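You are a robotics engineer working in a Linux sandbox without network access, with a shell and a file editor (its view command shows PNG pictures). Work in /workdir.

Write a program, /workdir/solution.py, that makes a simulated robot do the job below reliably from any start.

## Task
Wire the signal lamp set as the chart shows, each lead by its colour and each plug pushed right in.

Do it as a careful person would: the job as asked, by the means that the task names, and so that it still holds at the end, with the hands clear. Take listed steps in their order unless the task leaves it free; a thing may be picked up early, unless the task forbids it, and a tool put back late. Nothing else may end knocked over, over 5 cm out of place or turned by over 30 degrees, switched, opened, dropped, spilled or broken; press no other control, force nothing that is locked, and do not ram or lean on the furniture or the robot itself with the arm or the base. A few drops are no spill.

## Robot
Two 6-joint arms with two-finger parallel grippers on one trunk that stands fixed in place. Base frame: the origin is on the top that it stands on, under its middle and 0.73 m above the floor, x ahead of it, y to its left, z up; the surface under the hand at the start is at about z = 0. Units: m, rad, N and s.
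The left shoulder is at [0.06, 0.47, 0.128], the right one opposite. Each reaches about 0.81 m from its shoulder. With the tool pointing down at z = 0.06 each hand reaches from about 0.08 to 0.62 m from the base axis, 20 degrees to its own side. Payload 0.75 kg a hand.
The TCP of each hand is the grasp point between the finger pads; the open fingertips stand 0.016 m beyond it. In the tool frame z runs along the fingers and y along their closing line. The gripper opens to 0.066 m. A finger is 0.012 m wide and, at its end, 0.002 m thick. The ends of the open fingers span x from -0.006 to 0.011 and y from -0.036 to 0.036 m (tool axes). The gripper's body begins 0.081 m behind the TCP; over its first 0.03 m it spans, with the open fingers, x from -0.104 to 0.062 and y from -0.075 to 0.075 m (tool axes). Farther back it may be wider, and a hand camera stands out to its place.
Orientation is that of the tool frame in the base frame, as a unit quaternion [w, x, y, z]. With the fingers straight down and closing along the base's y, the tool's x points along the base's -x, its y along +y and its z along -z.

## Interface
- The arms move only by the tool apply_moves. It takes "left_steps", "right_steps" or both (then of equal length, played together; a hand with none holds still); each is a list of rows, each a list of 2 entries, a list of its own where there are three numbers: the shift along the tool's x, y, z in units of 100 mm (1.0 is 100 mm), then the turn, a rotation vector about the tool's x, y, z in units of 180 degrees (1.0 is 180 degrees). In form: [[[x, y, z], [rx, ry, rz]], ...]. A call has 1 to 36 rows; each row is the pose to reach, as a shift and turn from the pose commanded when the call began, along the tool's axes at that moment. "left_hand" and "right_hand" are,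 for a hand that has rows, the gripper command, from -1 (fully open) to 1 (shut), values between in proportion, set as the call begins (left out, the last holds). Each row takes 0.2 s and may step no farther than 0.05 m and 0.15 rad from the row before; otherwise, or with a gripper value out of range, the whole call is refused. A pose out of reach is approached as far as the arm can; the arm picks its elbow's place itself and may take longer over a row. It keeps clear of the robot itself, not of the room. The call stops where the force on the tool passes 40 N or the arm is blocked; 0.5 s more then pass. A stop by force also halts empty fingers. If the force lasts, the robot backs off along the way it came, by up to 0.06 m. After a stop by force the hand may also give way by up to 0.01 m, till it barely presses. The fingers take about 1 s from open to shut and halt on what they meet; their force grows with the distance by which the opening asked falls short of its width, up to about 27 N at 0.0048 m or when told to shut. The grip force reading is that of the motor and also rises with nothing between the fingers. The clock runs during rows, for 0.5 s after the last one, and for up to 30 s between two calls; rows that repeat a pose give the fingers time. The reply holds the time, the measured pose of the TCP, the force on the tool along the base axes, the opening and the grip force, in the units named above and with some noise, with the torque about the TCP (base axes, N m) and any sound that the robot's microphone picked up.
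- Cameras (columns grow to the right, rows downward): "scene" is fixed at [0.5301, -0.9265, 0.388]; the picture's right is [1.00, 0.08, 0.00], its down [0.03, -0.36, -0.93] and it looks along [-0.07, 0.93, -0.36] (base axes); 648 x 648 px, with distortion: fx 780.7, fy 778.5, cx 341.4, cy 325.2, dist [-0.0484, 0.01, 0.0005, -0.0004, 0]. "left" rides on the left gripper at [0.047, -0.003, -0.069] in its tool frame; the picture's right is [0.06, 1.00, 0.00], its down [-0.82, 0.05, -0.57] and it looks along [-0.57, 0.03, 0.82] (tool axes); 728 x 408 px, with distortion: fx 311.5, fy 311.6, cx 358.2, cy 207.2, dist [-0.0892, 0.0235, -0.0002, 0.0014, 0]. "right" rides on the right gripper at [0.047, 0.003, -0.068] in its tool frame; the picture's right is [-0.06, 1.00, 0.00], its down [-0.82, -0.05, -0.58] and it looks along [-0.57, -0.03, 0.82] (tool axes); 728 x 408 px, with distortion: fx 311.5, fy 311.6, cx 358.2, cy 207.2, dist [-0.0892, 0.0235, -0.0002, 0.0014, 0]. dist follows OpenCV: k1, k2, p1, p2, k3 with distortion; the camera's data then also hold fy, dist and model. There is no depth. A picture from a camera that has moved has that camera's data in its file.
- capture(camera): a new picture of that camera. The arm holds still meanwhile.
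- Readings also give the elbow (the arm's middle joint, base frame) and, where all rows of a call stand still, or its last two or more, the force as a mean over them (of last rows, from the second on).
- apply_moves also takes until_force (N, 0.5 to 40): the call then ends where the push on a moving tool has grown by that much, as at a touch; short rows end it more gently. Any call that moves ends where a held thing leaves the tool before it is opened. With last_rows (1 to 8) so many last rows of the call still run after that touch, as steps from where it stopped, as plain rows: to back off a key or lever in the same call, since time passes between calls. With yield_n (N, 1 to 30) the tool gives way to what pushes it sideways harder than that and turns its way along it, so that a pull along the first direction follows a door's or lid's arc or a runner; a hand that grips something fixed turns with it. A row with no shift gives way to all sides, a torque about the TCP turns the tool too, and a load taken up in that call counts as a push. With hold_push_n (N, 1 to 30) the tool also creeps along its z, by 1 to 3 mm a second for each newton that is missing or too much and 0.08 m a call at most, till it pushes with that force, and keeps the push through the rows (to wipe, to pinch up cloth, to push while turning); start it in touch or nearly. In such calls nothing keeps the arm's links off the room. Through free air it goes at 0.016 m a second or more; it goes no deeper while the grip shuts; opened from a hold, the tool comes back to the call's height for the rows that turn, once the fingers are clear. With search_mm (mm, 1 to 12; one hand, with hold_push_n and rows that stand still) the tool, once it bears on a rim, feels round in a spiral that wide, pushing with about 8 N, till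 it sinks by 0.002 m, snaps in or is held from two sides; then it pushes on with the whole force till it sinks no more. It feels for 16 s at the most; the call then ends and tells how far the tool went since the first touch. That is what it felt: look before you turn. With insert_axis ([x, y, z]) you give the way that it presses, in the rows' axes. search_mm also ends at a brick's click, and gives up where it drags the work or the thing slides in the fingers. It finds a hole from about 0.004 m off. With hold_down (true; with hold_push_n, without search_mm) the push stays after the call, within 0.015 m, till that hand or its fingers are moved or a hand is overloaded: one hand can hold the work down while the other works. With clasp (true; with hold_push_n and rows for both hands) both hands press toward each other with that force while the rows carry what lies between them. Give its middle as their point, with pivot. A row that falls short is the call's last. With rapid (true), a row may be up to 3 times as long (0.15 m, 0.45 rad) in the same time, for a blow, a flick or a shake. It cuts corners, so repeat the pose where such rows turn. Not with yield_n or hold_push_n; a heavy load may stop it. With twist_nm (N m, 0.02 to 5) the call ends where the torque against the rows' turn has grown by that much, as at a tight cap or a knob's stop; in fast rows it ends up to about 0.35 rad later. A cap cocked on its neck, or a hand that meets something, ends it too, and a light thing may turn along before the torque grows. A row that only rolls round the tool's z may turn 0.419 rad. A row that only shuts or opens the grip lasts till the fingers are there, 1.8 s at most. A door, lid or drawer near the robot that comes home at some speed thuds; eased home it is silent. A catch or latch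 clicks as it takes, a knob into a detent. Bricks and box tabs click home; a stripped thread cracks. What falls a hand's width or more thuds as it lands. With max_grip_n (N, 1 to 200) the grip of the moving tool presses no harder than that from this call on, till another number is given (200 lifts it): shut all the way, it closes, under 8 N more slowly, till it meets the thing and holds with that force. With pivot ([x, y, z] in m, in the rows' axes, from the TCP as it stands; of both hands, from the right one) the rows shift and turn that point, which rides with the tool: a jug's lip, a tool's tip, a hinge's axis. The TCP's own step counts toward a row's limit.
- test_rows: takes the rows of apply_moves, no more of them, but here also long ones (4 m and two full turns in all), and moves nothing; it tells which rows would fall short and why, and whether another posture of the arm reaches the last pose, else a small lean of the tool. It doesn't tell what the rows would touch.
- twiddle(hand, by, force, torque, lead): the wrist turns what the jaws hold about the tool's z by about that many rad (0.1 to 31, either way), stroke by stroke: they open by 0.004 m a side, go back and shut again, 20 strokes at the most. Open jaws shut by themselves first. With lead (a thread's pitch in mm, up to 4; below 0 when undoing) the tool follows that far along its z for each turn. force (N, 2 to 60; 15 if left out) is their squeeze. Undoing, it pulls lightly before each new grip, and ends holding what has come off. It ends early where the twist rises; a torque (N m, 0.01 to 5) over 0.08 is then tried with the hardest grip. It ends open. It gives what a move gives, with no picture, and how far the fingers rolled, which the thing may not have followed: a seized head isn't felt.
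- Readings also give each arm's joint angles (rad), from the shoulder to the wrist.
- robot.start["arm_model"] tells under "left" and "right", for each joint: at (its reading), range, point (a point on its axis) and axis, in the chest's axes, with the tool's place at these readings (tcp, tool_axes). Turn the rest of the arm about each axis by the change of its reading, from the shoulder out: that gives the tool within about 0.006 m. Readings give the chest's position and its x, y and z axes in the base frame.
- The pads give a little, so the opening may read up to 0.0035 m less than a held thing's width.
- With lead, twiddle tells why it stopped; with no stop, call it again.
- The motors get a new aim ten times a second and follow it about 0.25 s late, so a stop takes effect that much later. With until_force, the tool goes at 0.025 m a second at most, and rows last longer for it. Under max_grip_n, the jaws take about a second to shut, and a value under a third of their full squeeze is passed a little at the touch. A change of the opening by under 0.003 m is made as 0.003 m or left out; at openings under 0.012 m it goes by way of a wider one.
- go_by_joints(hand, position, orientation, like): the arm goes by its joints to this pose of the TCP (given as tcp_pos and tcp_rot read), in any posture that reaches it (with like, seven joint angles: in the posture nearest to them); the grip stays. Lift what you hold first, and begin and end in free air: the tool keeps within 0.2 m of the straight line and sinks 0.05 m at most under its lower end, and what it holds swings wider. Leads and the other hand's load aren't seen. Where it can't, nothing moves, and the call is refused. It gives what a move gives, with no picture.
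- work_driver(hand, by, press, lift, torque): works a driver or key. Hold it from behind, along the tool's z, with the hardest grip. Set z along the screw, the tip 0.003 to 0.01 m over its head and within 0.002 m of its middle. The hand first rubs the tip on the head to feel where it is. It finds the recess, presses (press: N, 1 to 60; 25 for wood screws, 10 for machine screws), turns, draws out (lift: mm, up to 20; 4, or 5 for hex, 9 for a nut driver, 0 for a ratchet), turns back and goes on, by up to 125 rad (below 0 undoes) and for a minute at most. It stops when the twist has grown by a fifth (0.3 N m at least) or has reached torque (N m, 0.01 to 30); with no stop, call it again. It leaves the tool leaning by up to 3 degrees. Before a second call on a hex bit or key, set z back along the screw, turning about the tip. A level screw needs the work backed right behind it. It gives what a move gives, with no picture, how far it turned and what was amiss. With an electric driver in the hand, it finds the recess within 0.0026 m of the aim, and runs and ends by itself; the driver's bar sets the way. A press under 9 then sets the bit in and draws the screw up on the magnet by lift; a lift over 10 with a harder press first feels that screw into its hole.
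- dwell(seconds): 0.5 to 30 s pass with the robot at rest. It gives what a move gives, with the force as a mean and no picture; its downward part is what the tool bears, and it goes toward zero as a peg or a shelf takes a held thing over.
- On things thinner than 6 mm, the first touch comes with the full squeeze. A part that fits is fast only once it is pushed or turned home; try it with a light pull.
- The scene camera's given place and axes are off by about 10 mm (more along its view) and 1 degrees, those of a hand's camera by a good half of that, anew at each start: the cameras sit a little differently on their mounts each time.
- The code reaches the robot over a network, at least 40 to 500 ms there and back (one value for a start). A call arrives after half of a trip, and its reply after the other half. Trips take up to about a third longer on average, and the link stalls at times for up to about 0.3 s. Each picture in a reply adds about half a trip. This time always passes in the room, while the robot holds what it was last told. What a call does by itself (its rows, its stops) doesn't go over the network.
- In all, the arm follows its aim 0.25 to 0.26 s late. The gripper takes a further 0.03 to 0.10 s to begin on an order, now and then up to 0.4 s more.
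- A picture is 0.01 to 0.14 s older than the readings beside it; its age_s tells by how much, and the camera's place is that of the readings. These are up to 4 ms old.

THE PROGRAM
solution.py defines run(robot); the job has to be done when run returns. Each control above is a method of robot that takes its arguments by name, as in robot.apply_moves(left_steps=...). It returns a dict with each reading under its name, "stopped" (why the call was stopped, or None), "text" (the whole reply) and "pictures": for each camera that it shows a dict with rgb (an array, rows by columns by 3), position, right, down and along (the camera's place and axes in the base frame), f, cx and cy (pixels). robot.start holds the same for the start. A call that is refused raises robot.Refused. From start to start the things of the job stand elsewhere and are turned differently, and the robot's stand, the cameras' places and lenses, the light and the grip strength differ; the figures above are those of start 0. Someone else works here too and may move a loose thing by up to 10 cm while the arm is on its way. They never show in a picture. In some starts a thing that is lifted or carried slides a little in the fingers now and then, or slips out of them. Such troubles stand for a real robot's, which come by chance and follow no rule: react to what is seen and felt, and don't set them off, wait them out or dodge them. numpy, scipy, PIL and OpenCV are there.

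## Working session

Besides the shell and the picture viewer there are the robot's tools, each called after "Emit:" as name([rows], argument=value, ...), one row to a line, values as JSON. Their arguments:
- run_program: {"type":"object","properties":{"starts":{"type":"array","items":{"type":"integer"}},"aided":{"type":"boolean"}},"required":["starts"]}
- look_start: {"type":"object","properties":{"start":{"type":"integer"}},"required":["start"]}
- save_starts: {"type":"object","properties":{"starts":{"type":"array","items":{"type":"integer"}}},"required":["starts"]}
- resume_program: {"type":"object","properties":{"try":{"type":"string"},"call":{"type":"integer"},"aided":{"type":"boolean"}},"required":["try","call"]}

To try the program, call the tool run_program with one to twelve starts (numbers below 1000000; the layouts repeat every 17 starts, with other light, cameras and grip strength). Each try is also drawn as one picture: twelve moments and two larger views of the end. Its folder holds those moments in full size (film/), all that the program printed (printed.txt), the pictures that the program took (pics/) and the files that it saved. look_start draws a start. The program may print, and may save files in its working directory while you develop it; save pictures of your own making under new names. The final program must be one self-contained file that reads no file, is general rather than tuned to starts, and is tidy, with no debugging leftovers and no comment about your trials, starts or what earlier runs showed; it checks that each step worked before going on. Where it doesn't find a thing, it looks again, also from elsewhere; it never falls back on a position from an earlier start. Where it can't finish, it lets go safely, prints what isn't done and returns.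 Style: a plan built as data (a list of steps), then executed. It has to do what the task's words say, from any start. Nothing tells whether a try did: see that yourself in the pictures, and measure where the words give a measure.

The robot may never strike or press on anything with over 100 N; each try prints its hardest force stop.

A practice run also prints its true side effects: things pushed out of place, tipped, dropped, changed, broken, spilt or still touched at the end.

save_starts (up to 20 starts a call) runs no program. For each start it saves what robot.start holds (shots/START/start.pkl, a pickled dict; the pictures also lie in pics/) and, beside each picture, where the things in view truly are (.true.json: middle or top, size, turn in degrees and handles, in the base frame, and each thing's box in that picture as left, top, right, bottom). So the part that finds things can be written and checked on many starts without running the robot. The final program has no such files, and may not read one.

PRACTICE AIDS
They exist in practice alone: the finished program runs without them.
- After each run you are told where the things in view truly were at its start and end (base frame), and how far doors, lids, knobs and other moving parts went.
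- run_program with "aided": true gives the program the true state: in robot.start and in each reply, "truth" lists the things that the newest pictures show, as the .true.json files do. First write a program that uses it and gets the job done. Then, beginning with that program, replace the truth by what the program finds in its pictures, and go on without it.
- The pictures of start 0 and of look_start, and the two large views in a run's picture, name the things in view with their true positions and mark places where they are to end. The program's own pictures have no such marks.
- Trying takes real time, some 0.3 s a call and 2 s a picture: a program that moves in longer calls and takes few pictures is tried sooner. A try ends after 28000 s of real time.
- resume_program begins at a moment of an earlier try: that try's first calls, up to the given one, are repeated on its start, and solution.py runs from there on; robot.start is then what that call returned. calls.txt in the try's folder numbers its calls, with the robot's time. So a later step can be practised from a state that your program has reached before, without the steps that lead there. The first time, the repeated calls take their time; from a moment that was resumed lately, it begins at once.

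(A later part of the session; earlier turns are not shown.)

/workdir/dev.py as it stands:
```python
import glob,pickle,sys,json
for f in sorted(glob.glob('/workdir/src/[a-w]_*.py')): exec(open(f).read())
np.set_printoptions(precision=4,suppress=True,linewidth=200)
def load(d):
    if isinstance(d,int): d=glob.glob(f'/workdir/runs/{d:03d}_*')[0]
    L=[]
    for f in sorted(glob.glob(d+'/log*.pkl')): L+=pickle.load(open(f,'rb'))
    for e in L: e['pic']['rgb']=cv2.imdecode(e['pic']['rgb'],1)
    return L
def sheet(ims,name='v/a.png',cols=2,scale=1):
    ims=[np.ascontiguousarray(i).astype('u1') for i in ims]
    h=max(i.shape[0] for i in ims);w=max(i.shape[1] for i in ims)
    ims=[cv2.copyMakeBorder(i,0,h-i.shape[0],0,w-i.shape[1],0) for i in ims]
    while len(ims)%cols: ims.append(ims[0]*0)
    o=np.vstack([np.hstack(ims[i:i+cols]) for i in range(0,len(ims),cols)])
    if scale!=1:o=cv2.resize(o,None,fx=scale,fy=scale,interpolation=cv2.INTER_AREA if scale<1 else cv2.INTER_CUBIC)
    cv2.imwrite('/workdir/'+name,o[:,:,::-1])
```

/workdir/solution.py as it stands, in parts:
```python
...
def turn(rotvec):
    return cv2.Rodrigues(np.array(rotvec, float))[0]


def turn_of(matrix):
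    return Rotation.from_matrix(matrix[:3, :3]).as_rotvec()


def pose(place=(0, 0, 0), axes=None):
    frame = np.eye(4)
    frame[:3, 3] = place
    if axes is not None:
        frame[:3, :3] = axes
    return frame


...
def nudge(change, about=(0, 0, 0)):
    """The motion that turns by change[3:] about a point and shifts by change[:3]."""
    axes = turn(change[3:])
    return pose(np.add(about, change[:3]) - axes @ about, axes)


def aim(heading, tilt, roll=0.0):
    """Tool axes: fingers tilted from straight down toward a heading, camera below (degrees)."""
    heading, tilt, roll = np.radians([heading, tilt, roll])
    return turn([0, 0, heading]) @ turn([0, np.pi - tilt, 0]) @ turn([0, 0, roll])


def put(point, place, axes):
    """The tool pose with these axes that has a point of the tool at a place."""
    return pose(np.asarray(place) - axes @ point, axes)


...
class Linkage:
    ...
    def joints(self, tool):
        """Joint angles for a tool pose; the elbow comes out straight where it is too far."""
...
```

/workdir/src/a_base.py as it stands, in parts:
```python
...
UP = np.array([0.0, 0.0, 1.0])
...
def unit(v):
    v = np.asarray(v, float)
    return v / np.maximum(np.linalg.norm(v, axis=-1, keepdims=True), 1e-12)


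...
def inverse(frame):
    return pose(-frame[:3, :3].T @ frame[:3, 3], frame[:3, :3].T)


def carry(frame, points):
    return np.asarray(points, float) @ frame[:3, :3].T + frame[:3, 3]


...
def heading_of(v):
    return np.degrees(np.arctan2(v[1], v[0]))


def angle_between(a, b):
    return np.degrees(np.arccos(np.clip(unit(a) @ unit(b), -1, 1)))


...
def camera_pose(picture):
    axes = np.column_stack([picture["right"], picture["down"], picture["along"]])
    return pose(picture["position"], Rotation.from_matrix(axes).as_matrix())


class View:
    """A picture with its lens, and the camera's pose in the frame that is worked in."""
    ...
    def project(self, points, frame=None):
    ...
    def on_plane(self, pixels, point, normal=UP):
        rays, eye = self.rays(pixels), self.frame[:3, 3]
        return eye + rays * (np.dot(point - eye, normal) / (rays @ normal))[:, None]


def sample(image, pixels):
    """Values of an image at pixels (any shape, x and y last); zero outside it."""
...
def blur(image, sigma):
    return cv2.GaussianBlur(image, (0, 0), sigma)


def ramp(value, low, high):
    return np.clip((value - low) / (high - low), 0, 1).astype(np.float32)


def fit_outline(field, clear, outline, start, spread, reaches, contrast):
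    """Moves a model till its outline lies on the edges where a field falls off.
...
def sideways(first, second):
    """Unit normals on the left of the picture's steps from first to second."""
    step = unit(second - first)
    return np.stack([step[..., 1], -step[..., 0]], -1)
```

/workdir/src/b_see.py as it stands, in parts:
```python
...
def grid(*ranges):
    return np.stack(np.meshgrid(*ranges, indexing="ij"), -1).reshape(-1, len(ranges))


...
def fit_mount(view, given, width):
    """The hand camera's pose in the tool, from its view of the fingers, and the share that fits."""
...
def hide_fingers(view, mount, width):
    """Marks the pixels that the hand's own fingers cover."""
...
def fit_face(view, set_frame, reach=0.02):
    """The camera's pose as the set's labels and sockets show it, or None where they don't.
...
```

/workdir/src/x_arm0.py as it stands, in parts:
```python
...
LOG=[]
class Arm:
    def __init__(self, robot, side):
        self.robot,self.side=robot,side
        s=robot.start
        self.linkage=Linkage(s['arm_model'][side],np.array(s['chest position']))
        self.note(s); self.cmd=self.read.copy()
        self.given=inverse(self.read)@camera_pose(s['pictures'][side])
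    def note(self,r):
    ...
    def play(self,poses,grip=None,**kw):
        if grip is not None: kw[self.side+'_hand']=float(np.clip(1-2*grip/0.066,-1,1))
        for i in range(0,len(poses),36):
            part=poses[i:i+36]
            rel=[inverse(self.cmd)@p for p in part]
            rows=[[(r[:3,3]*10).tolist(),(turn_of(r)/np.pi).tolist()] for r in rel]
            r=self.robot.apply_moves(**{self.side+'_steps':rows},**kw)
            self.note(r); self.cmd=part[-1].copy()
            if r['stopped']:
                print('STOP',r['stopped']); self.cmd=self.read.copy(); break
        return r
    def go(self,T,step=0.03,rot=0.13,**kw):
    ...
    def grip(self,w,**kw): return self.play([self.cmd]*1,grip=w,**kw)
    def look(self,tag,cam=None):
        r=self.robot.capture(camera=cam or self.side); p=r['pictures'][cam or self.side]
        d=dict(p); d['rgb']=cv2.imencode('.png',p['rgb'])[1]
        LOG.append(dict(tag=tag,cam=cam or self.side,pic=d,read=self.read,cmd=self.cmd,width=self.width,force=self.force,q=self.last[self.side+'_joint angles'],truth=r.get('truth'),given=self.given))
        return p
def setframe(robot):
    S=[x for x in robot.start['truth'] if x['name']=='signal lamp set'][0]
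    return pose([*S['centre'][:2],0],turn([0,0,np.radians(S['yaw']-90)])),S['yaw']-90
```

```bash
cd /workdir; cat > src/c_plug.py <<'E'

# --------------------------------------------------------- seeing the plugs

PIN, BODY_END, PLUG_END = 0.0165, 0.0445, 0.057     # along the plug, from the pin's tip
BODY_MIDDLE = (PIN + BODY_END) / 2
BODY_RADIUS, PIN_RADIUS, CORD_RADIUS = 0.0062, 0.002, 0.002


class Plug:
    """A plug's pose: the middle of its body and the way its pin points."""

    def __init__(self, middle, axis, score=0.0):
        self.middle, self.axis, self.score = np.asarray(middle, float), unit(axis), score

    def at(self, from_tip):
        return self.middle + (BODY_MIDDLE - from_tip) * self.axis

    def moved(self, frame):
        return Plug(carry(frame, self.middle), frame[:3, :3] @ self.axis, self.score)


def likeness(rgb, colour):
    """How much each pixel looks like a lead of this colour, from 0 to 1."""
    r, g, b = np.moveaxis(rgb, -1, 0)
    if colour == "red":
        return ramp((r - g - np.abs(g - b)) / (r + g + 20), 0.08, 0.25)
    if colour == "blue":
        return ramp((b - r) / (b + r + 20), 0.18, 0.34)
    if colour == "yellow":
        return ramp((g - b - 0.9 * np.abs(r - g)) / (g + b + 20), 0.2, 0.36)
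    return ramp(-np.maximum(np.maximum(r, g), b), -105, -75)


TINTS = {"red": (1, -1, 0), "blue": (-1, 0, 1), "yellow": (0, 1, -1), "black": (-0.4, -0.4, -0.2)}


def across_view(view, middles, axes):
    """For plugs: the direction across each as it is seen, and the bulge of its front rim."""
    sight = unit(middles - view.frame[:3, 3])
    side = unit(np.cross(sight, axes))
    bulge = np.cross(side, axes) * np.sign(np.sum(sight * axes, -1, keepdims=True) + 1e-9)
    return side, bulge


def plug_probes():
    """Places in and round a plug's picture: from the tip, sideways, and the part each belongs to."""
    parts = [grid(np.linspace(PIN + 0.002, BODY_END - 0.001, 8), [-0.0046, -0.002, 0.002, 0.0046]),
             grid(np.linspace(0.049, 0.061, 4), [0.0]),
             grid(np.linspace(PIN + 0.002, BODY_END, 6), [-0.0082, 0.0082]),
             grid([0.006, 0.011], [-0.004, 0.0, 0.004]),
             grid([0.051, 0.055], [-0.0058, 0.0058])]
    return np.vstack(parts), np.repeat(np.arange(len(parts)), [len(part) for part in parts])


PLUG_PROBES = plug_probes()


def match_plugs(view, like, middles, axes):
    """For each candidate pose of a plug, how well a likeness picture bears it out (1 at best)."""
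    places, part = PLUG_PROBES
    members = np.eye(5)[part]
    image = np.dstack([like * view.clear, view.clear])
    scores = []
    for i in range(0, len(middles), 4000):
        middle, axis = middles[i:i + 4000, None], axes[i:i + 4000, None]
        side = across_view(view, middle, axis)[0]
        points = middle + (BODY_MIDDLE - places[:, :1]) * axis + places[:, 1:] * side
        value, weight = np.moveaxis(sample(image, view.project(points)), -1, 0)
        means = (value + (1 - weight) * np.where(part < 2, 0.4, 0.15)) @ members / members.sum(axis=0)
        scores.append(means @ [0.75, 0.25, -0.6, -0.4, -0.3])
    return np.concatenate(scores)


def plug_edges(view, plug):
    """Pixels on the outline of a plug's coloured part, and their outward normals."""
    side, bulge = across_view(view, plug.middle, plug.axis)
    along = np.r_[np.linspace(PIN + 0.002, BODY_END - 0.002, 10), 0.051, 0.053, 0.055]
    radius = np.r_[np.full(10, BODY_RADIUS), 0.0033, 0.0031, 0.0029]
    rim = np.radians([32, 42, 52, 62])[:, None]
    points, onward = [], []
    for hand in (1, -1):
        flank = plug.at(along[:, None]) + hand * radius[:, None] * side
        front = [plug.at(PIN) + BODY_RADIUS * (hand * np.cos(a) * side + np.sin(a) * bulge)
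                 for a in (rim, rim - 0.02 * hand)]
        cone = [plug.at(BODY_END + 0.0035 * t) + hand * (BODY_RADIUS - 0.0026 * t) * side
                for t in np.array([[0.35], [0.65]]) + [[[0]], [[0.02 * hand]]]]
        points += [flank, front[0], cone[0]]
        onward += [flank - hand * 1e-4 * plug.axis, front[1], cone[1]]
    pixels = view.project(np.vstack(points))
    return pixels, sideways(pixels, view.project(np.vstack(onward)))


def fit_plug(view, colour, vary, spread, reaches=(5, 3, 2, 2)):
    """Fits a plug to the picture's edges; vary(parameters) gives its pose, from zero on."""
    tint = blur(view.rgb @ np.array(TINTS[colour], np.float32), 0.7)
    change, seen, fits = fit_outline(lambda probes: sample(tint, probes), view.clear,
                                     lambda change: plug_edges(view, vary(change)),
                                     np.zeros(len(spread)), spread, reaches, 12)
    plug = vary(change)
    plug.score = np.sum(seen & fits) / max(np.sum(seen), 12)
    return plug


def find_plugs(view, colour, point, normal=UP, slack=0.002, least=0.55):
    """The plugs of a colour that lie in a plane, give or take the slack (m); the clearest first."""
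    like = likeness(blur(view.rgb, 0.8), colour)
    thickness = cv2.distanceTransform((like * view.clear > 0.5).astype(np.uint8), cv2.DIST_L2, 5)
    pixels = np.argwhere((thickness > 1.3) & (thickness > 0.85 * ndimage.maximum_filter(thickness, 7)))[:, ::-1]
    if not len(pixels):
        return []
    places = view.on_plane(pixels, point, normal)
    depth = carry(inverse(view.frame), places)[:, 2]
    radius = thickness[pixels[:, 1], pixels[:, 0]] * depth / view.focal[0]
    places = places[(radius > 0.0038) & (radius < 0.011)]
    places = np.unique(np.round(places / 0.002), axis=0) * 0.002
    if not len(places):
        return []
    first = unit(np.cross(normal, [0.6, 0.64, 0.48]))
    angles = np.radians(np.arange(0, 360, 10))[:, None]
    ways = np.cos(angles) * first + np.sin(angles) * np.cross(normal, first)
    middles, axes = np.repeat(places, len(ways), axis=0), np.tile(ways, (len(places), 1))
    scores = match_plugs(view, like, middles, axes)
    found = []
    while len(found) < 4 and scores.max() > least:
        middle, axis, score = middles[scores.argmax()], axes[scores.argmax()], scores.max()
        scores[np.linalg.norm(middles - middle, axis=1) < 0.011] = -1
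        scores[(np.linalg.norm(np.cross(middles - middle, axis), axis=1) < 0.008)
               & (np.abs((middles - middle) @ axis) < 0.025)] = -1
        side, sight = np.cross(normal, axis), unit(middle - view.frame[:3, 3])
        plug = fit_plug(view, colour, lambda c: Plug(middle + c[0] * axis + c[1] * side + c[2] * sight,
                                                     axis + c[3] * side + c[4] * normal),
                        [0.004, 0.004, slack, 0.15, 10 * slack])
        plug.score = min(score, plug.score + 0.2)
        if plug.score > least:
            found.append(plug)
    return found

E
cat >> dev.py <<'E'
def draw(im,v,plug,z=1,col=(0,255,0)):
    p,n=plug_edges(v,plug)
    for a,b in zip(p,n):cv2.line(im,tuple(((a+.5)*z-.5).clip(-99,9999).round().astype(int)),tuple(((a+.5)*z-.5+2*b).clip(-99,9999).round().astype(int)),col)
    cv2.circle(im,tuple(((v.project(plug.at(0))+.5)*z-.5).clip(-99,9999).round().astype(int)),2,(255,0,255))
def crop(v,plug,z=3,w=110,h=140):
    im=cv2.resize(v.rgb,None,fx=z,fy=z,interpolation=cv2.INTER_CUBIC).clip(0,255).astype('u1');draw(im,v,plug,z)
    c=v.project(plug.at(.027));return cv2.getRectSubPix(im,(int(w*z),int(h*z)),tuple(float(round(x*z)) for x in c))
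E
cat > t_plug.py <<'E'
from dev import *
import time
ims=[]
for st in(1,3,7,16):
    L=load(f'runs/003_start{st}')
    for h,cols in(('left',['black','yellow']),('right',['red','blue'])):
        E=[e for e in L if e['cam']==h]
        M,q=fit_mount(View(E[0]['pic']),E[0]['given'],E[0]['width'])
        for e in E[:1]+E[3:4]:
            v=View(e['pic'],e['read']@M);hide_fingers(v,M,e['width'])
            for c in cols:
                t=time.time();P=find_plugs(v,c,np.array([0,0,.015]))
                print(st,h,c,round(time.time()-t,2),[(round(float(p.score),2),p.middle.round(3).tolist(),round(heading_of(p.axis))) for p in P])
                if P and len(ims)<15: ims.append(crop(v,P[0],2,150,80))
sheet(ims,cols=5)
E
python3 t_plug.py
```

```text
1 left black 0.03 [(0.82, [0.54, 0.205, 0.016], -8)]
1 left yellow 0.0 []
1 left black 0.06 [(0.87, [0.543, 0.204, 0.015], -7), (0.84, [0.551, 0.259, 0.016], -8), (0.72, [0.967, -0.063, 0.016], 164), (0.64, [1.067, 0.019, 0.016], 64)]
1 left yellow 0.01 []
1 right red 0.03 [(0.97, [0.497, -0.262, 0.017], -7)]
1 right blue 0.0 []
1 right red 0.03 [(1.0, [0.492, -0.251, 0.016], -6), (1.0, [0.486, -0.304, 0.016], -5)]
1 right blue 0.0 []
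3 left black 0.02 [(0.99, [0.518, 0.289, 0.013], 7)]
3 left yellow 0.0 []
3 left black 0.06 [(0.95, [0.519, 0.282, 0.016], 7), (0.92, [0.512, 0.337, 0.016], 7), (0.68, [1.02, 0.111, 0.016], -179), (0.58, [1.097, 0.096, 0.016], -26)]
3 left yellow 0.02 [(0.74, [0.524, 0.446, 0.016], 6)]
3 right red 0.03 [(1.0, [0.594, -0.235, 0.016], 9), (1.0, [0.586, -0.181, 0.016], 8)]
3 right blue 0.01 []
3 right red 0.04 [(0.96, [0.594, -0.234, 0.016], 9), (0.94, [0.585, -0.18, 0.016], 8)]
3 right blue 0.02 [(0.66, [0.638, -0.282, 0.016], 8)]
7 left black 0.02 [(0.89, [0.497, 0.297, 0.015], 11)]
7 left yellow 0.0 []
7 left black 0.05 [(0.89, [0.494, 0.296, 0.016], 10), (0.89, [0.484, 0.35, 0.016], 10), (0.74, [0.974, 0.148, 0.016], -178)]
7 left yellow 0.02 [(0.62, [0.49, 0.461, 0.016], 9)]
7 right red 0.04 [(0.99, [0.579, -0.173, 0.015], 11), (0.97, [0.59, -0.227, 0.016], 11)]
7 right blue 0.02 [(0.81, [0.625, -0.275, 0.016], 11)]
7 right red 0.04 [(0.97, [0.597, -0.223, 0.017], 12), (0.85, [0.583, -0.168, 0.017], 12)]
7 right blue 0.03 [(0.63, [0.626, -0.276, 0.016], -168)]
16 left black 0.02 [(0.88, [0.505, 0.23, 0.017], -4)]
16 left yellow 0.0 []
16 left black 0.05 [(0.93, [0.509, 0.274, 0.016], 0), (0.85, [0.509, 0.218, 0.016], 0), (0.72, [0.984, 0.008, 0.016], 155)]
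16 left yellow 0.02 [(0.59, [0.533, 0.385, 0.016], 3)]
16 right red 0.02 [(0.99, [0.541, -0.245, 0.018], 1)]
16 right blue 0.0 []
16 right red 0.03 [(0.94, [0.533, -0.244, 0.016], 2), (0.93, [0.534, -0.299, 0.016], 2)]
16 right blue 0.03 [(0.99, [0.559, -0.403, 0.016], 3), (0.89, [0.558, -0.35, 0.016], 2)]
```

View /workdir/v/a.png

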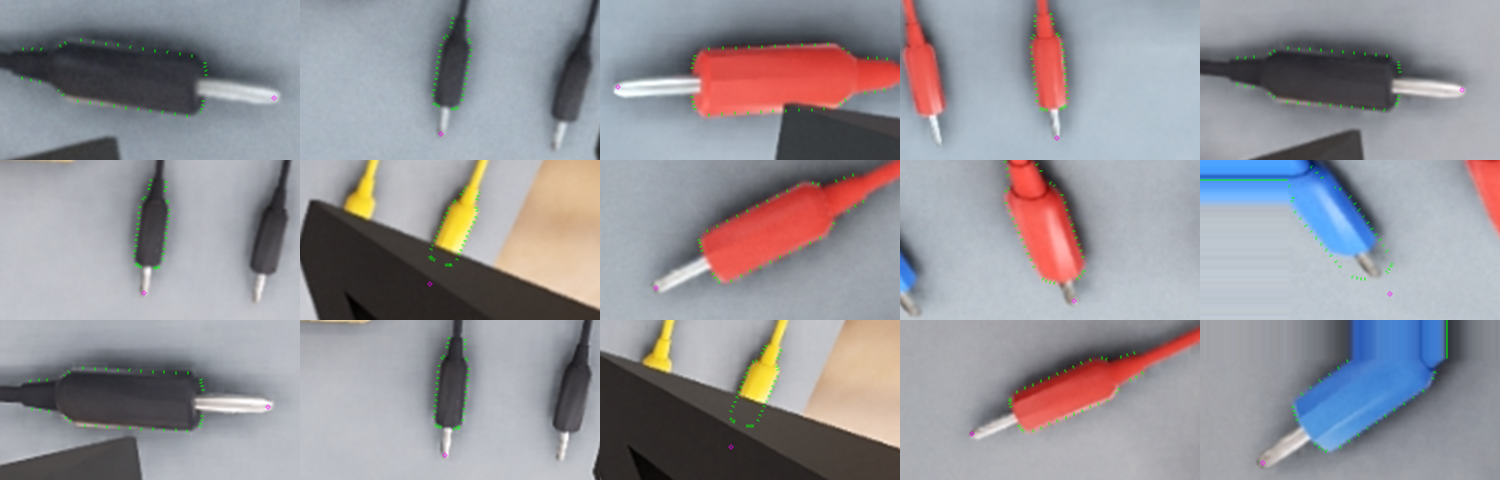

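```bash
cd /workdir; cat > src/x_arm1.py <<'E'
PAD=np.array([.0034,0,.011])
class Hand(Arm):
    def __init__(s,robot,side):
        super().__init__(robot,side); s.off=np.zeros(6); s.mount=s.given; s.obs=[]
    def truly(s,T,off=None): return s.linkage.tool(s.linkage.joints(T)+(s.off if off is None else off))
    @property
    def tool(s): return s.truly(s.read)
    def to(s,T,**kw): return s.go(s.truly(T,-s.off),**kw)
    def settle(s,T,n=3,tol=.0007):
        R=s.truly(T,-s.off)
        for i in range(n):
            e=R[:3,3]-s.read[:3,3]
            if np.linalg.norm(e)<tol:break
            s.play([pose(s.cmd[:3,3]+e,turn(.7*turn_of(R@inverse(s.read)))@s.cmd[:3,:3])])
            print('   settle',e*1e3,(R[:3,3]-s.read[:3,3])*1e3)
    def view(s,tag):
        v=View(s.look(tag),s.tool@s.mount);hide_fingers(v,s.mount,s.width);LOG[-1].update(mount=s.mount,tool=s.tool);return v
    def calib(s,F):
        g=1 if s.side=='left' else -1
        s.go(F@pose([0.13,g*0.27,0.09],aim(-g*40,20)))
        s.mount,q=fit_mount(View(s.look('fing')),s.given,s.width);print('mount',q)
        for v,u,z,h,t in[(.05,.16,.15,20,12),(.06,.14,.14,90,25),(.05,.1,.12,80,45)]:
            s.go(F@pose([v,g*u,z],aim(-g*h,t)));C=fit_face(s.view('set'),F,.03)
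            if C is not None:s.learn(C)
        print('off',np.degrees(s.off))
    def learn(s,C):
        s.obs.append((s.read,C@inverse(s.mount)))
        def err(x):return np.concatenate([np.r_[(t[:3,3]-(T:=s.truly(r,x))[:3,3])/.0015,turn_of(t@inverse(T))/.008] for r,t in s.obs]+[x/np.radians([.6,.6,.8,2,2,2])])
        s.off=least_squares(err,s.off,loss='soft_l1',x_scale=.01).x
def tr(col):
    return [(x['centre'],x['yaw'],x['tilt']) for x in LOG[-1]['truth'] if x['name']==col+' plug']
def st(a,n): print(n,'tool',a.tool[:3,3],'cmd-read',(a.cmd-a.read)[:3,3]*1e3,'F',a.force,'w',a.width,a.last[a.side+'_gripper_force'],{k:v for k,v in a.last.items() if not k.startswith(('left','right','chest','text','truth','pictures'))})
np.set_printoptions(precision=4,suppress=True,linewidth=200)
def run(robot):
    try: main(robot)
    finally: pickle.dump(LOG,open('log.pkl','wb'))
E
cat > src/x_exp2.py <<'E'
def main(robot):
    F,yaw=setframe(robot)
    A={s:Hand(robot,s) for s in('left','right')}
    A['right'].go(pose([0.38,-0.42,0.25],aim(0,0)))
    a=A['left'];a.go(pose([0.42,0.3,0.22],aim(0,0)));a.calib(F)
    m=carry(F,[.141,.347,.015]);R=aim(yaw,33,180)
    a.to(pose(m+[-.05,0,.15],aim(yaw,20)))
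    a.to(put(PAD,m+[-.02,0,.1],R))
    a.to(put(PAD,m+[0,0,.03],R),grip=.036)
    for dz in(.03,.012):
        a.to(put(PAD,m+[0,0,dz],R));a.settle(put(PAD,m+[0,0,dz],R))
        P=find_plugs(a.view('pre'),'yellow',np.array([0,0,.015]),slack=.004);P.sort(key=lambda p:np.linalg.norm(p.middle-m));p=P[0];m=p.middle
        print('plug',p.middle,p.axis,p.score,tr('yellow'))
    g=p.at(.034)
    a.to(put(PAD,g+[0,0,.008],R));st(a,'above')
    for k in range(8):
        a.play([pose([0,0,-.002])@a.cmd]*2);st(a,'down')
    a.play([pose([0,0,.003])@a.cmd]*2);st(a,'up')
    a.view('down')
    a.grip(0);st(a,'shut');a.view('shut');print(tr('yellow'))
    a.to(put(PAD,g+[0,0,.1],R));st(a,'lift');a.view('lift');print(tr('yellow'));a.look('s','scene')
    spot=carry(F,[.17,.22,0])
    R=aim(-25,57);a.to(put(PAD,spot+[0,0,.11],R));a.view('rolled');print(tr('yellow'));a.look('s','scene')
    a.to(put(PAD,spot+[0,0,.055],R));st(a,'hover')
    a.to(put(PAD,spot+[0,0,.03],R),until_force=4);st(a,'plant');a.view('plant');print(tr('yellow'));a.look('s','scene')
    a.play([a.cmd]*2);st(a,'hold')
    piv=carry(a.cmd,PAD);y=a.tool[:3,1]
    a.play([nudge([0,0,-.001,*(y*np.radians(27)*k/9)],piv)@a.cmd for k in range(1,10)],max_grip_n=10);st(a,'swung');a.view('swung');print(tr('yellow'));a.look('s','scene')
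    a.grip(0,max_grip_n=200)
    a.go(pose([0,0,.06])@a.cmd);st(a,'up');a.view('up');print(tr('yellow'))
    sk=carry(F,SOCKETS[7]);R=aim(-40,30)
    a.to(put(PAD,sk+[0,0,.06],R));a.view('sock');print(tr('yellow'),sk)
    a.to(put(PAD,sk+[0,0,.042],R));a.settle(put(PAD,sk+[0,0,.042],R));a.view('sock');print(tr('yellow'),sk);a.look('s','scene')
E
cat src/[a-c]_*.py src/x_arm0.py src/x_arm1.py src/x_exp2.py > solution.py
```

```text
(no output)
```

Emit:
run_program(starts=[1], aided=true)

```text
start 1: the program crashed; ended at 89 s after 55 calls; force stops 0; side effects: sg yellow lead a is still touched; sg yellow lead is still touched; picture: runs/004_start1/film.png
truly, at the start (base frame, m): red lead middle [0.382, -0.283, 0.012]; red plug middle [0.493, -0.322, 0.015], turned 84.0 degrees; red plug middle [0.499, -0.267, 0.015], turned 84.0 degrees; yellow lead middle [0.468, 0.352, 0.012]; yellow plug middle [0.579, 0.312, 0.015], turned 84.0 degrees; yellow plug middle [0.585, 0.368, 0.015], turned 84.0 degrees; blue lead middle [0.395, -0.395, 0.012]; blue plug middle [0.507, -0.434, 0.015], turned 84.0 degrees; blue plug middle [0.512, -0.379, 0.015], turned 84.0 degrees; black lead middle [0.432, 0.245, 0.012]; black plug middle [0.543, 0.205, 0.015], turned 84.0 degrees; black plug middle [0.549, 0.261, 0.015], turned 84.0 degrees; signal lamp set middle [0.401, -0.018, 0.049], turned 84.0 degrees; wiring chart middle [0.158, -0.084, 0.133], turned 86.0 degrees; signal project board middle [0.485, -0.027, 0.005], turned 84.0 degrees
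truly, at the end (base frame, m): red lead middle [0.382, -0.283, 0.012]; red plug middle [0.493, -0.322, 0.015], turned 84.0 degrees; red plug middle [0.499, -0.267, 0.015], turned 84.0 degrees; yellow lead middle [0.475, 0.224, 0.037]; yellow plug middle [0.474, 0.15, 0.055], turned -125.0 degrees; yellow plug middle [0.587, 0.369, 0.015], turned 149.0 degrees; blue lead middle [0.395, -0.395, 0.012]; blue plug middle [0.507, -0.434, 0.015], turned 84.0 degrees; blue plug middle [0.512, -0.379, 0.015], turned 84.0 degrees; black lead middle [0.432, 0.245, 0.012]; black plug middle [0.543, 0.205, 0.015], turned 84.0 degrees; black plug middle [0.549, 0.261, 0.015], turned 84.0 degrees; signal lamp set middle [0.399, -0.018, 0.049], turned 85.0 degrees; signal project board middle [0.485, -0.027, 0.005], turned 84.0 degrees; wiring chart middle [0.158, -0.084, 0.133], turned 86.0 degrees
 w 0.0109 31.0 {'stopped': None, 'clock': 71.6}
STOP stopped in row 1 (left hand): the force on the tool changed by as much as was asked; the commanded pose now lies on the row's line, as far along as the tool got
plant tool [0.589  0.1836 0.0525] cmd-read [0. 0. 0.] F [ 1.8 -1.2  0.2] w 0.0109 31.1 {'stopped': "stopped in row 1 (left hand): the force on the tool changed by as much as was asked; the commanded pose now lies on the row's line, as far along as the tool got", 'clock': 73.8, 'stopped in row 1 (left hand)': "the force on the tool changed by as much as was asked; the commanded pose now lies on the row's line, as far along as the tool got"}
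[([0.597, 0.179, 0.038], -116.0, 1), ([0.587, 0.369, 0.015], 152.0, 90)]
hold tool [0.589  0.1837 0.0525] cmd-read [ 0.  -0.1  0. ] F [0.3 0.4 0.5] w 0.0109 30.6 {'stopped': None, 'clock': 76.8}
swung tool [0.5896 0.1835 0.0527] cmd-read [ 3.6848 -1.3939  0.5864] F [ 1.3 -0.9  1.7] w 0.0114 10.8 {'stopped': None, 'clock': 78.4}
[([0.597, 0.179, 0.038], -116.0, 1), ([0.588, 0.369, 0.015], 152.0, 90)]
up tool [0.5674 0.1969 0.0966] cmd-read [ 24.0848 -14.5939  14.7864] F [ 2.2 -1.  -3. ] w 0.0109 31.3 {'stopped': None, 'clock': 83.2}
[([0.573, 0.192, 0.079], -115.0, 2), ([0.588, 0.369, 0.015], 152.0, 90)]
[([0.471, 0.155, 0.059], -123.0, 40), ([0.587, 0.369, 0.015], 152.0, 90)] [0.4686 0.1468 0.039 ]
Traceback (most recent call last):
  File "solution.py", line 596, in run
    try: main(robot)
         ~~~~^^^^^^^
  File "solution.py", line 630, in main
    a.to(put(PAD,sk+[0,0,.042],R));a.settle(put(PAD,sk+[0,0,.042],R));a.view('sock');print(tr('yellow'),sk);a.look('s','scene')
                                   ~~~~~~~~^^^^^^^^^^^^^^^^^^^^^^^^^^
  File "solution.py", line 575, in settle
    s.play([pose(s.cmd[:3,3]+e,turn(.7*turn_of(R@inverse(s.read)))@s.cmd[:3,:3])])
    ~~~~~~^^^^^^^^^^^^^^^^^^^^^^^^^^^^^^^^^^^^^^^^^^^^^^^^^^^^^^^^^^^^^^^^^^^^^^^^
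  File "solution.py", line 537, in play
    r=self.robot.apply_moves(**{self.side+'_steps':rows},**kw)
Refused: row 1 steps farther than a row can; nothing moved
```

```bash
cd /workdir; d=$(ls -d runs/* | tail -1); cut -c1-220 $d/printed.txt | head -32; python3 -c "
from dev import *
L=load('$d')
sheet([e['pic']['rgb'][:330,180:560] for e in L[4:] if e['cam']!='scene'],cols=4)
sheet([e['pic']['rgb'][150:620,250:] for e in L[4:] if e['cam']=='scene'],'v/b.png',cols=5)
"
```

```text
mount 1.0
off [ 0.5001  0.3645 -0.0584 -0.9947  0.5221 -1.1639]
   settle [ 0.9314  5.1224 -3.6076] [-1.3686 -0.5776 -0.7076]
   settle [-1.3686 -0.5776 -0.7076] [-0.6686 -1.9776  0.8924]
   settle [-0.6686 -1.9776  0.8924] [-0.2686 -2.3776  1.1924]
plug [0.5761 0.3131 0.0179] [ 0.9944 -0.1057 -0.0038] 0.9974166611209512 [([0.579, 0.312, 0.015], 84.0, 90), ([0.585, 0.368, 0.015], 84.0, 90)]
   settle [-1.6946  0.9167 -5.1914] [-0.1946  0.0167  0.1086]
plug [0.5759 0.3132 0.0182] [ 0.9945 -0.1046 -0.0009] 0.9998747799545527 [([0.579, 0.312, 0.015], 84.0, 90), ([0.585, 0.368, 0.015], 84.0, 90)]
above tool [0.5658 0.3138 0.0349] cmd-read [-2.1601  0.6198 -1.2769] F [ 2.1 -0.5  0.1] w 0.0359 0.0 {'stopped': None, 'clock': 42.8}
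down tool [0.5653 0.3139 0.0341] cmd-read [-1.6601  0.5198 -2.4769] F [1.8 0.3 1.8] w 0.0359 0.0 {'stopped': None, 'clock': 44.2}
down tool [0.566  0.3126 0.0338] cmd-read [-2.3601  1.8198 -4.1769] F [1.6 0.  2. ] w 0.0359 0.0 {'stopped': None, 'clock': 45.7}
down tool [0.5654 0.3128 0.0323] cmd-read [-1.7601  1.7198 -4.6769] F [1.8 0.6 2.8] w 0.0359 0.2 {'stopped': None, 'clock': 47.1}
down tool [0.5661 0.313  0.0296] cmd-read [-2.3601  1.5198 -3.9769] F [0.5 0.6 1.8] w 0.0359 0.1 {'stopped': None, 'clock': 48.6}
down tool [0.566  0.3127 0.0279] cmd-read [-2.2601  1.8198 -4.2769] F [1.6 0.5 2.3] w 0.0359 0.0 {'stopped': None, 'clock': 50.0}
down tool [0.566  0.3127 0.0277] cmd-read [-2.2601  1.8198 -6.0769] F [-1.7  1.2  7.9] w 0.0359 0.2 {'stopped': None, 'clock': 51.4}
down tool [0.5664 0.3125 0.0277] cmd-read [-2.6601  2.0198 -8.0769] F [-2.5  0.1  6.3] w 0.0361 0.0 {'stopped': None, 'clock': 52.9}
down tool [0.5671 0.3127 0.0274] cmd-read [-3.3601  1.9198 -9.7769] F [-3.8  0.1  9.4] w 0.0361 0.4 {'stopped': None, 'clock': 54.4}
up tool [0.567  0.3127 0.0274] cmd-read [-3.2601  1.9198 -6.7769] F [-2.4 -0.9  6.6] w 0.0361 0.3 {'stopped': None, 'clock': 55.8}
shut tool [0.5689 0.3232 0.0273] cmd-read [-5.2601 -8.6802 -6.6769] F [-1.7  2.6  5.4] w 0.0109 31.1 {'stopped': None, 'clock': 58.1}
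[([0.58, 0.321, 0.015], 85.0, 90), ([0.585, 0.368, 0.015], 84.0, 90)]
lift tool [0.5606 0.3145 0.1098] cmd-read [ 3.0572 -0.116  15.8132] F [ 0.2 -0.7 -3.5] w 0.0109 31.2 {'stopped': None, 'clock': 60.7}
[([0.572, 0.312, 0.098], 84.0, 87), ([0.585, 0.373, 0.015], 84.0, 90)]
[([0.592, 0.183, 0.102], -116.0, 1), ([0.587, 0.37, 0.015], 148.0, 90)]
hover tool [0.5881 0.1852 0.0689] cmd-read [-1.7783  0.9979 -5.0977] F [1.8 0.3 1.6] w 0.0109 31.0 {'stopped': None, 'clock': 71.6}
STOP stopped in row 1 (left hand): the force on the tool changed by as much as was asked; the commanded pose now lies on the row's line, as far along as the tool got
plant tool [0.589  0.1836 0.0525] cmd-read [0. 0. 0.] F [ 1.8 -1.2  0.2] w 0.0109 31.1 {'stopped': "stopped in row 1 (left hand): the force on the tool changed by as much as was asked; the commanded pose now lies on the 
[([0.597, 0.179, 0.038], -116.0, 1), ([0.587, 0.369, 0.015], 152.0, 90)]
hold tool [0.589  0.1837 0.0525] cmd-read [ 0.  -0.1  0. ] F [0.3 0.4 0.5] w 0.0109 30.6 {'stopped': None, 'clock': 76.8}
swung tool [0.5896 0.1835 0.0527] cmd-read [ 3.6848 -1.3939  0.5864] F [ 1.3 -0.9  1.7] w 0.0114 10.8 {'stopped': None, 'clock': 78.4}
[([0.597, 0.179, 0.038], -116.0, 1), ([0.588, 0.369, 0.015], 152.0, 90)]
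up tool [0.5674 0.1969 0.0966] cmd-read [ 24.0848 -14.5939  14.7864] F [ 2.2 -1.  -3. ] w 0.0109 31.3 {'stopped': None, 'clock': 83.2}
[([0.573, 0.192, 0.079], -115.0, 2), ([0.588, 0.369, 0.015], 152.0, 90)]
```

```bash
cd /workdir; d=$(ls -d runs/* | tail -1); tail -22 $d/calls.txt | tr '\n' ';'; python3 -c "
from dev import *
L=load('$d')
for e in L[6:]:
    if e['cam']!='scene':print(e['tag'],e['read'][:3,3],e['cmd'][:3,3],round(angle_between(e['read'][:3,2],-UP),1),round(angle_between(e['cmd'][:3,2],-UP),1),np.degrees(e['q']).round(),(camera_pose(e['pic'])@inverse(e['given']))[:3,3])
"
```

```text
33 58.1 s apply_moves;34 58.6 s capture;35 60.7 s apply_moves;36 61.2 s capture;37 62.0 s capture;38 68.2 s apply_moves;39 68.7 s capture;40 69.4 s capture;41 71.6 s apply_moves;42 73.8 s apply_moves;43 74.3 s capture;44 75.1 s capture;45 76.8 s apply_moves;46 78.4 s apply_moves;47 78.9 s capture;48 79.8 s capture;49 81.4 s apply_moves;50 83.2 s apply_moves;51 83.7 s capture;52 86.2 s apply_moves;53 86.7 s capture;54 88.2 s apply_moves;down [0.5665 0.3085 0.0249] [0.5632 0.3104 0.0181] 34.1 33.2 [  20.   26.    0.  102.  -21.   20. -150.] [0.5668 0.3084 0.0251]
shut [0.5685 0.3191 0.0248] [0.5632 0.3104 0.0181] 33.7 33.2 [  19.   26.    0.  102.  -21.   21. -150.] [0.5688 0.3191 0.0252]
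lift [0.5611 0.3113 0.1074] [0.5642 0.3112 0.1232] 31.4 33.3 [  20.   18.    0.   95.  -12.   37. -160.] [0.5613 0.3115 0.1081]
rolled [0.5809 0.1825 0.1136] [0.5835 0.1802 0.1155] 56.4 56.9 [ 30.  23.   0.  98. -54.   4.  54.] [0.5806 0.1823 0.1132]
plant [0.5845 0.1787 0.047 ] [0.5845 0.1787 0.047 ] 57.0 57.0 [  30.   31.    0.  100. -158.    9.  159.] [0.5843 0.1789 0.047 ]
swung [0.5852 0.1781 0.0478] [0.5889 0.1767 0.0484] 53.4 30.1 [  30.   31.    0.   98. -126.    3.  127.] [0.585  0.1785 0.0476]
up [0.5648 0.1913 0.0936] [0.5889 0.1767 0.1084] 52.7 30.1 [ 30.  23.   0. 102. -46.   5.  46.] [0.5627 0.1914 0.0915]
sock [0.4612 0.1626 0.0683] [0.466  0.1459 0.1074] 53.5 30.1 [  40.   15.    0.  120. -142.   11.  137.] [0.4557 0.1577 0.0675]
```

View /workdir/v/a.png

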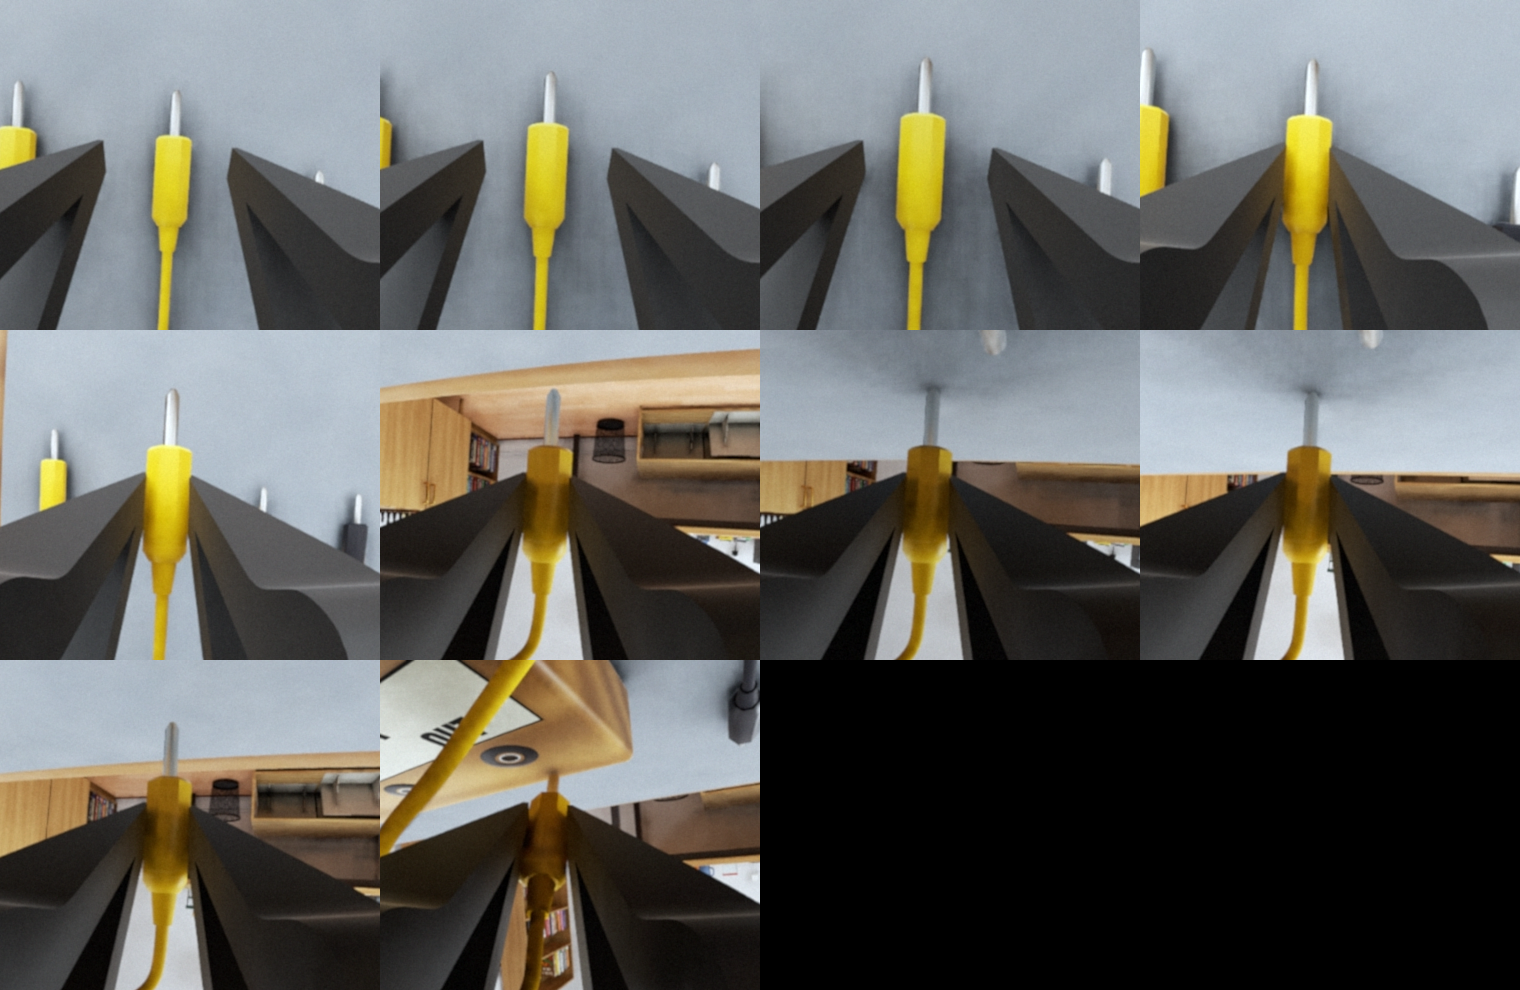

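```bash
cd /workdir
python3 - <<'E'
s=open('src/x_arm0.py').read()
s=s.replace("""            if r['stopped']:
                print('STOP',r['stopped']); self.cmd=self.read.copy(); break""","""            ex=[l for l in r['text'].split('\\n') if not l.startswith(('left_','right_','chest','clock','left joints','right joints'))]
            if ex: print('TEXT',ex)
            if r['stopped'] or np.linalg.norm(turn_of(inverse(self.cmd)@self.read))>.12:
                self.cmd=self.read.copy(); break""")
open('src/x_arm0.py','w').write(s)
s=open('src/x_arm1.py').read()
s=s.replace(""",{k:v for k,v in a.last.items() if not k.startswith(('left','right','chest','text','truth','pictures'))})""",""",a.last['clock'],np.degrees(a.linkage.joints(a.read))[3:].round())""").replace("(a.cmd-a.read)[:3,3]*1e3","((a.cmd-a.read)[:3,3]*1e3).round(1)")
open('src/x_arm1.py','w').write(s)
E
cat > src/x_exp3.py <<'E'
def restore(robot):
    F=pose([.401,-.018,0],turn([0,0,np.radians(-6)]))
    a=Hand(robot,'left');a.off=np.radians([0.5,0.3645,-0.0584,-0.9947,0.5221,-1.1639]);a.mount=np.array(MOUNT)
    return F,-6,a
def main(robot):
    F,yaw,a=restore(robot)
    piv=carry(a.cmd,PAD);y=a.tool[:3,1]
    a.play([nudge([0,0,-.001,*(y*np.radians(27)*k/9)],piv)@a.cmd for k in range(1,10)]);st(a,'swung')
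    spot=carry(F,[.18,.18,0])
    R=aim(-65,57);a.go(pose([0,0,.04])@a.cmd);st(a,'up');a.to(put(PAD,spot+[0,0,.08],R));st(a,'hover')
    a.to(put(PAD,spot+[0,0,.055],R));st(a,'hover')
    a.to(put(PAD,spot+[0,0,.02],R),until_force=4);st(a,'plant');a.view('plant');print(tr('yellow'))
    piv=carry(a.cmd,PAD);y=a.tool[:3,1]
    a.grip(0,max_grip_n=10);st(a,'soft')
    for j in range(3):
        a.play([nudge([0,0,0,*(y*np.radians(10)*k/4)],piv)@a.cmd for k in range(1,5)]);st(a,'swung');a.view('swung');print(tr('yellow'))
    a.grip(0,max_grip_n=200)
    a.go(pose([0,0,.06])@a.cmd);st(a,'up');a.view('up');print(tr('yellow'));a.look('s','scene')
E
python3 -c "
from dev import *
L=load(4);print('MOUNT=',L[4]['mount'].tolist());print('GIVEN=',L[4]['given'].tolist())" > src/x_m.py
sed -i "s/self.given=inverse(self.read)@camera_pose(s\['pictures'\]\[side\])/self.given=inverse(self.read)@camera_pose((s['pictures'] if side in s['pictures'] else robot.capture(camera=side)['pictures'])[side])/" src/x_arm0.py
cat src/[a-c]_*.py src/x_arm0.py src/x_arm1.py src/x_m.py src/x_exp3.py > solution.py
```

```text
(no output)
```

Emit:
resume_program(try="004_start1", call=45, aided=true)

```text
start 1: the program ran to its end; ended at 103 s after 18 calls; force stops 0; side effects: sg yellow lead a is still touched; picture: runs/005_start1/film.png
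truly, at the start (base frame, m): red lead middle [0.382, -0.283, 0.012]; red plug middle [0.493, -0.322, 0.015], turned 84.0 degrees; red plug middle [0.499, -0.267, 0.015], turned 84.0 degrees; yellow lead middle [0.468, 0.352, 0.012]; yellow plug middle [0.579, 0.312, 0.015], turned 84.0 degrees; yellow plug middle [0.585, 0.368, 0.015], turned 84.0 degrees; blue lead middle [0.395, -0.395, 0.012]; blue plug middle [0.507, -0.434, 0.015], turned 84.0 degrees; blue plug middle [0.512, -0.379, 0.015], turned 84.0 degrees; black lead middle [0.432, 0.245, 0.012]; black plug middle [0.543, 0.205, 0.015], turned 84.0 degrees; black plug middle [0.549, 0.261, 0.015], turned 84.0 degrees; signal lamp set middle [0.401, -0.018, 0.049], turned 84.0 degrees; wiring chart middle [0.158, -0.084, 0.133], turned 86.0 degrees; signal project board middle [0.485, -0.027, 0.005], turned 84.0 degrees
truly, at the end (base frame, m): red lead middle [0.382, -0.283, 0.012]; red plug middle [0.493, -0.322, 0.015], turned 84.0 degrees; red plug middle [0.499, -0.267, 0.015], turned 84.0 degrees; yellow lead middle [0.539, 0.208, 0.06]; yellow plug middle [0.595, 0.143, 0.08], turned -154.0 degrees; yellow plug middle [0.587, 0.369, 0.015], turned 152.0 degrees; blue lead middle [0.395, -0.395, 0.012]; blue plug middle [0.507, -0.434, 0.015], turned 84.0 degrees; blue plug middle [0.512, -0.379, 0.015], turned 84.0 degrees; black lead middle [0.432, 0.245, 0.012]; black plug middle [0.543, 0.205, 0.015], turned 84.0 degrees; black plug middle [0.549, 0.261, 0.015], turned 84.0 degrees; signal project board middle [0.485, -0.027, 0.005], turned 84.0 degrees; signal lamp set middle [0.401, -0.018, 0.049], turned 84.0 degrees; wiring chart middle [0.158, -0.084, 0.133], turned 86.0 degrees
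TEXT ["left hand out of reach, approached as far as the arm can: row 3 (row 3: the arm can't take that pose from this posture; short by 0.001 m and 0.087 rad)"]
swung tool [0.59   0.1834 0.0528] cmd-read [0. 0. 0.] F [ 2.2 -1.7  1.5] w 0.0109 31.1 79.6 [ 122.    4. -123.]
up tool [0.5843 0.1878 0.075 ] cmd-read [ 3.9 -4.3 15.9] F [ 0.8  1.2 -3.3] w 0.0109 31.1 81.3 [ 41.   5. -41.]
hover tool [0.5961 0.1474 0.0949] cmd-read [-0.5  1.5 -6. ] F [ 1.  -0.3  1.9] w 0.0109 30.9 84.8 [-67.  39.  93.]
hover tool [0.5956 0.1465 0.0701] cmd-read [ 0.1  2.4 -6.2] F [ 1.  -1.2  2. ] w 0.0109 30.7 86.0 [-72.  38.  98.]
TEXT ["stopped in row 2 (left hand): the force on the tool changed by as much as was asked; the commanded pose now lies on the row's line, as far along as the tool got"]
plant tool [0.5963 0.1468 0.0524] cmd-read [0. 0. 0.] F [ 3.  -1.5  1. ] w 0.0109 30.9 88.2 [-75.  38. 102.]
[([0.6, 0.138, 0.038], -156.0, 1), ([0.587, 0.369, 0.015], 152.0, 90)]
soft tool [0.5957 0.1476 0.0523] cmd-read [ 0.6 -0.8  0.1] F [ 3.1 -0.7  0.7] w 0.0114 11.1 90.3 [-74.  38. 101.]
swung tool [0.5945 0.1513 0.054 ] cmd-read [ 1.6 -6.3 -1.2] F [-6.5  2.7  0.3] w 0.0112 10.4 92.2 [-51.  40.  78.]
[([0.598, 0.144, 0.038], -153.0, 1), ([0.587, 0.369, 0.015], 152.0, 90)]
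swung tool [0.594  0.1486 0.0555] cmd-read [ 2.2 -5.4 -2.4] F [-5.2  2.6  0.4] w 0.0112 10.7 95.1 [-31.  48.  59.]
[([0.596, 0.143, 0.038], -154.0, 11), ([0.587, 0.369, 0.015], 152.0, 90)]
swung tool [0.5949 0.1465 0.0558] cmd-read [ 1.6 -5.  -2.5] F [-8.7  4.2 -0.7] w 0.0112 10.6 97.7 [-19.  61.  47.]
[([0.596, 0.143, 0.038], -154.0, 21), ([0.587, 0.369, 0.015], 152.0, 90)]
up tool [0.5943 0.1468 0.0973] cmd-read [ 1.7 -5.2 16. ] F [-0.8  0.6 -2.6] w 0.0109 31.3 101.5 [-17.  70.  44.]
[([0.595, 0.143, 0.08], -154.0, 22), ([0.587, 0.369, 0.015], 152.0, 90)]
```

```bash
cd /workdir; d=$(ls -d runs/* | tail -1); cut -c1-420 $d/printed.txt | head -12
```

```text
TEXT ["left hand out of reach, approached as far as the arm can: row 3 (row 3: the arm can't take that pose from this posture; short by 0.001 m and 0.087 rad)"]
swung tool [0.59   0.1834 0.0528] cmd-read [0. 0. 0.] F [ 2.2 -1.7  1.5] w 0.0109 31.1 79.6 [ 122.    4. -123.]
up tool [0.5843 0.1878 0.075 ] cmd-read [ 3.9 -4.3 15.9] F [ 0.8  1.2 -3.3] w 0.0109 31.1 81.3 [ 41.   5. -41.]
hover tool [0.5961 0.1474 0.0949] cmd-read [-0.5  1.5 -6. ] F [ 1.  -0.3  1.9] w 0.0109 30.9 84.8 [-67.  39.  93.]
hover tool [0.5956 0.1465 0.0701] cmd-read [ 0.1  2.4 -6.2] F [ 1.  -1.2  2. ] w 0.0109 30.7 86.0 [-72.  38.  98.]
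TEXT ["stopped in row 2 (left hand): the force on the tool changed by as much as was asked; the commanded pose now lies on the row's line, as far along as the tool got"]
plant tool [0.5963 0.1468 0.0524] cmd-read [0. 0. 0.] F [ 3.  -1.5  1. ] w 0.0109 30.9 88.2 [-75.  38. 102.]
[([0.6, 0.138, 0.038], -156.0, 1), ([0.587, 0.369, 0.015], 152.0, 90)]
soft tool [0.5957 0.1476 0.0523] cmd-read [ 0.6 -0.8  0.1] F [ 3.1 -0.7  0.7] w 0.0114 11.1 90.3 [-74.  38. 101.]
swung tool [0.5945 0.1513 0.054 ] cmd-read [ 1.6 -6.3 -1.2] F [-6.5  2.7  0.3] w 0.0112 10.4 92.2 [-51.  40.  78.]
[([0.598, 0.144, 0.038], -153.0, 1), ([0.587, 0.369, 0.015], 152.0, 90)]
swung tool [0.594  0.1486 0.0555] cmd-read [ 2.2 -5.4 -2.4] F [-5.2  2.6  0.4] w 0.0112 10.7 95.1 [-31.  48.  59.]
```

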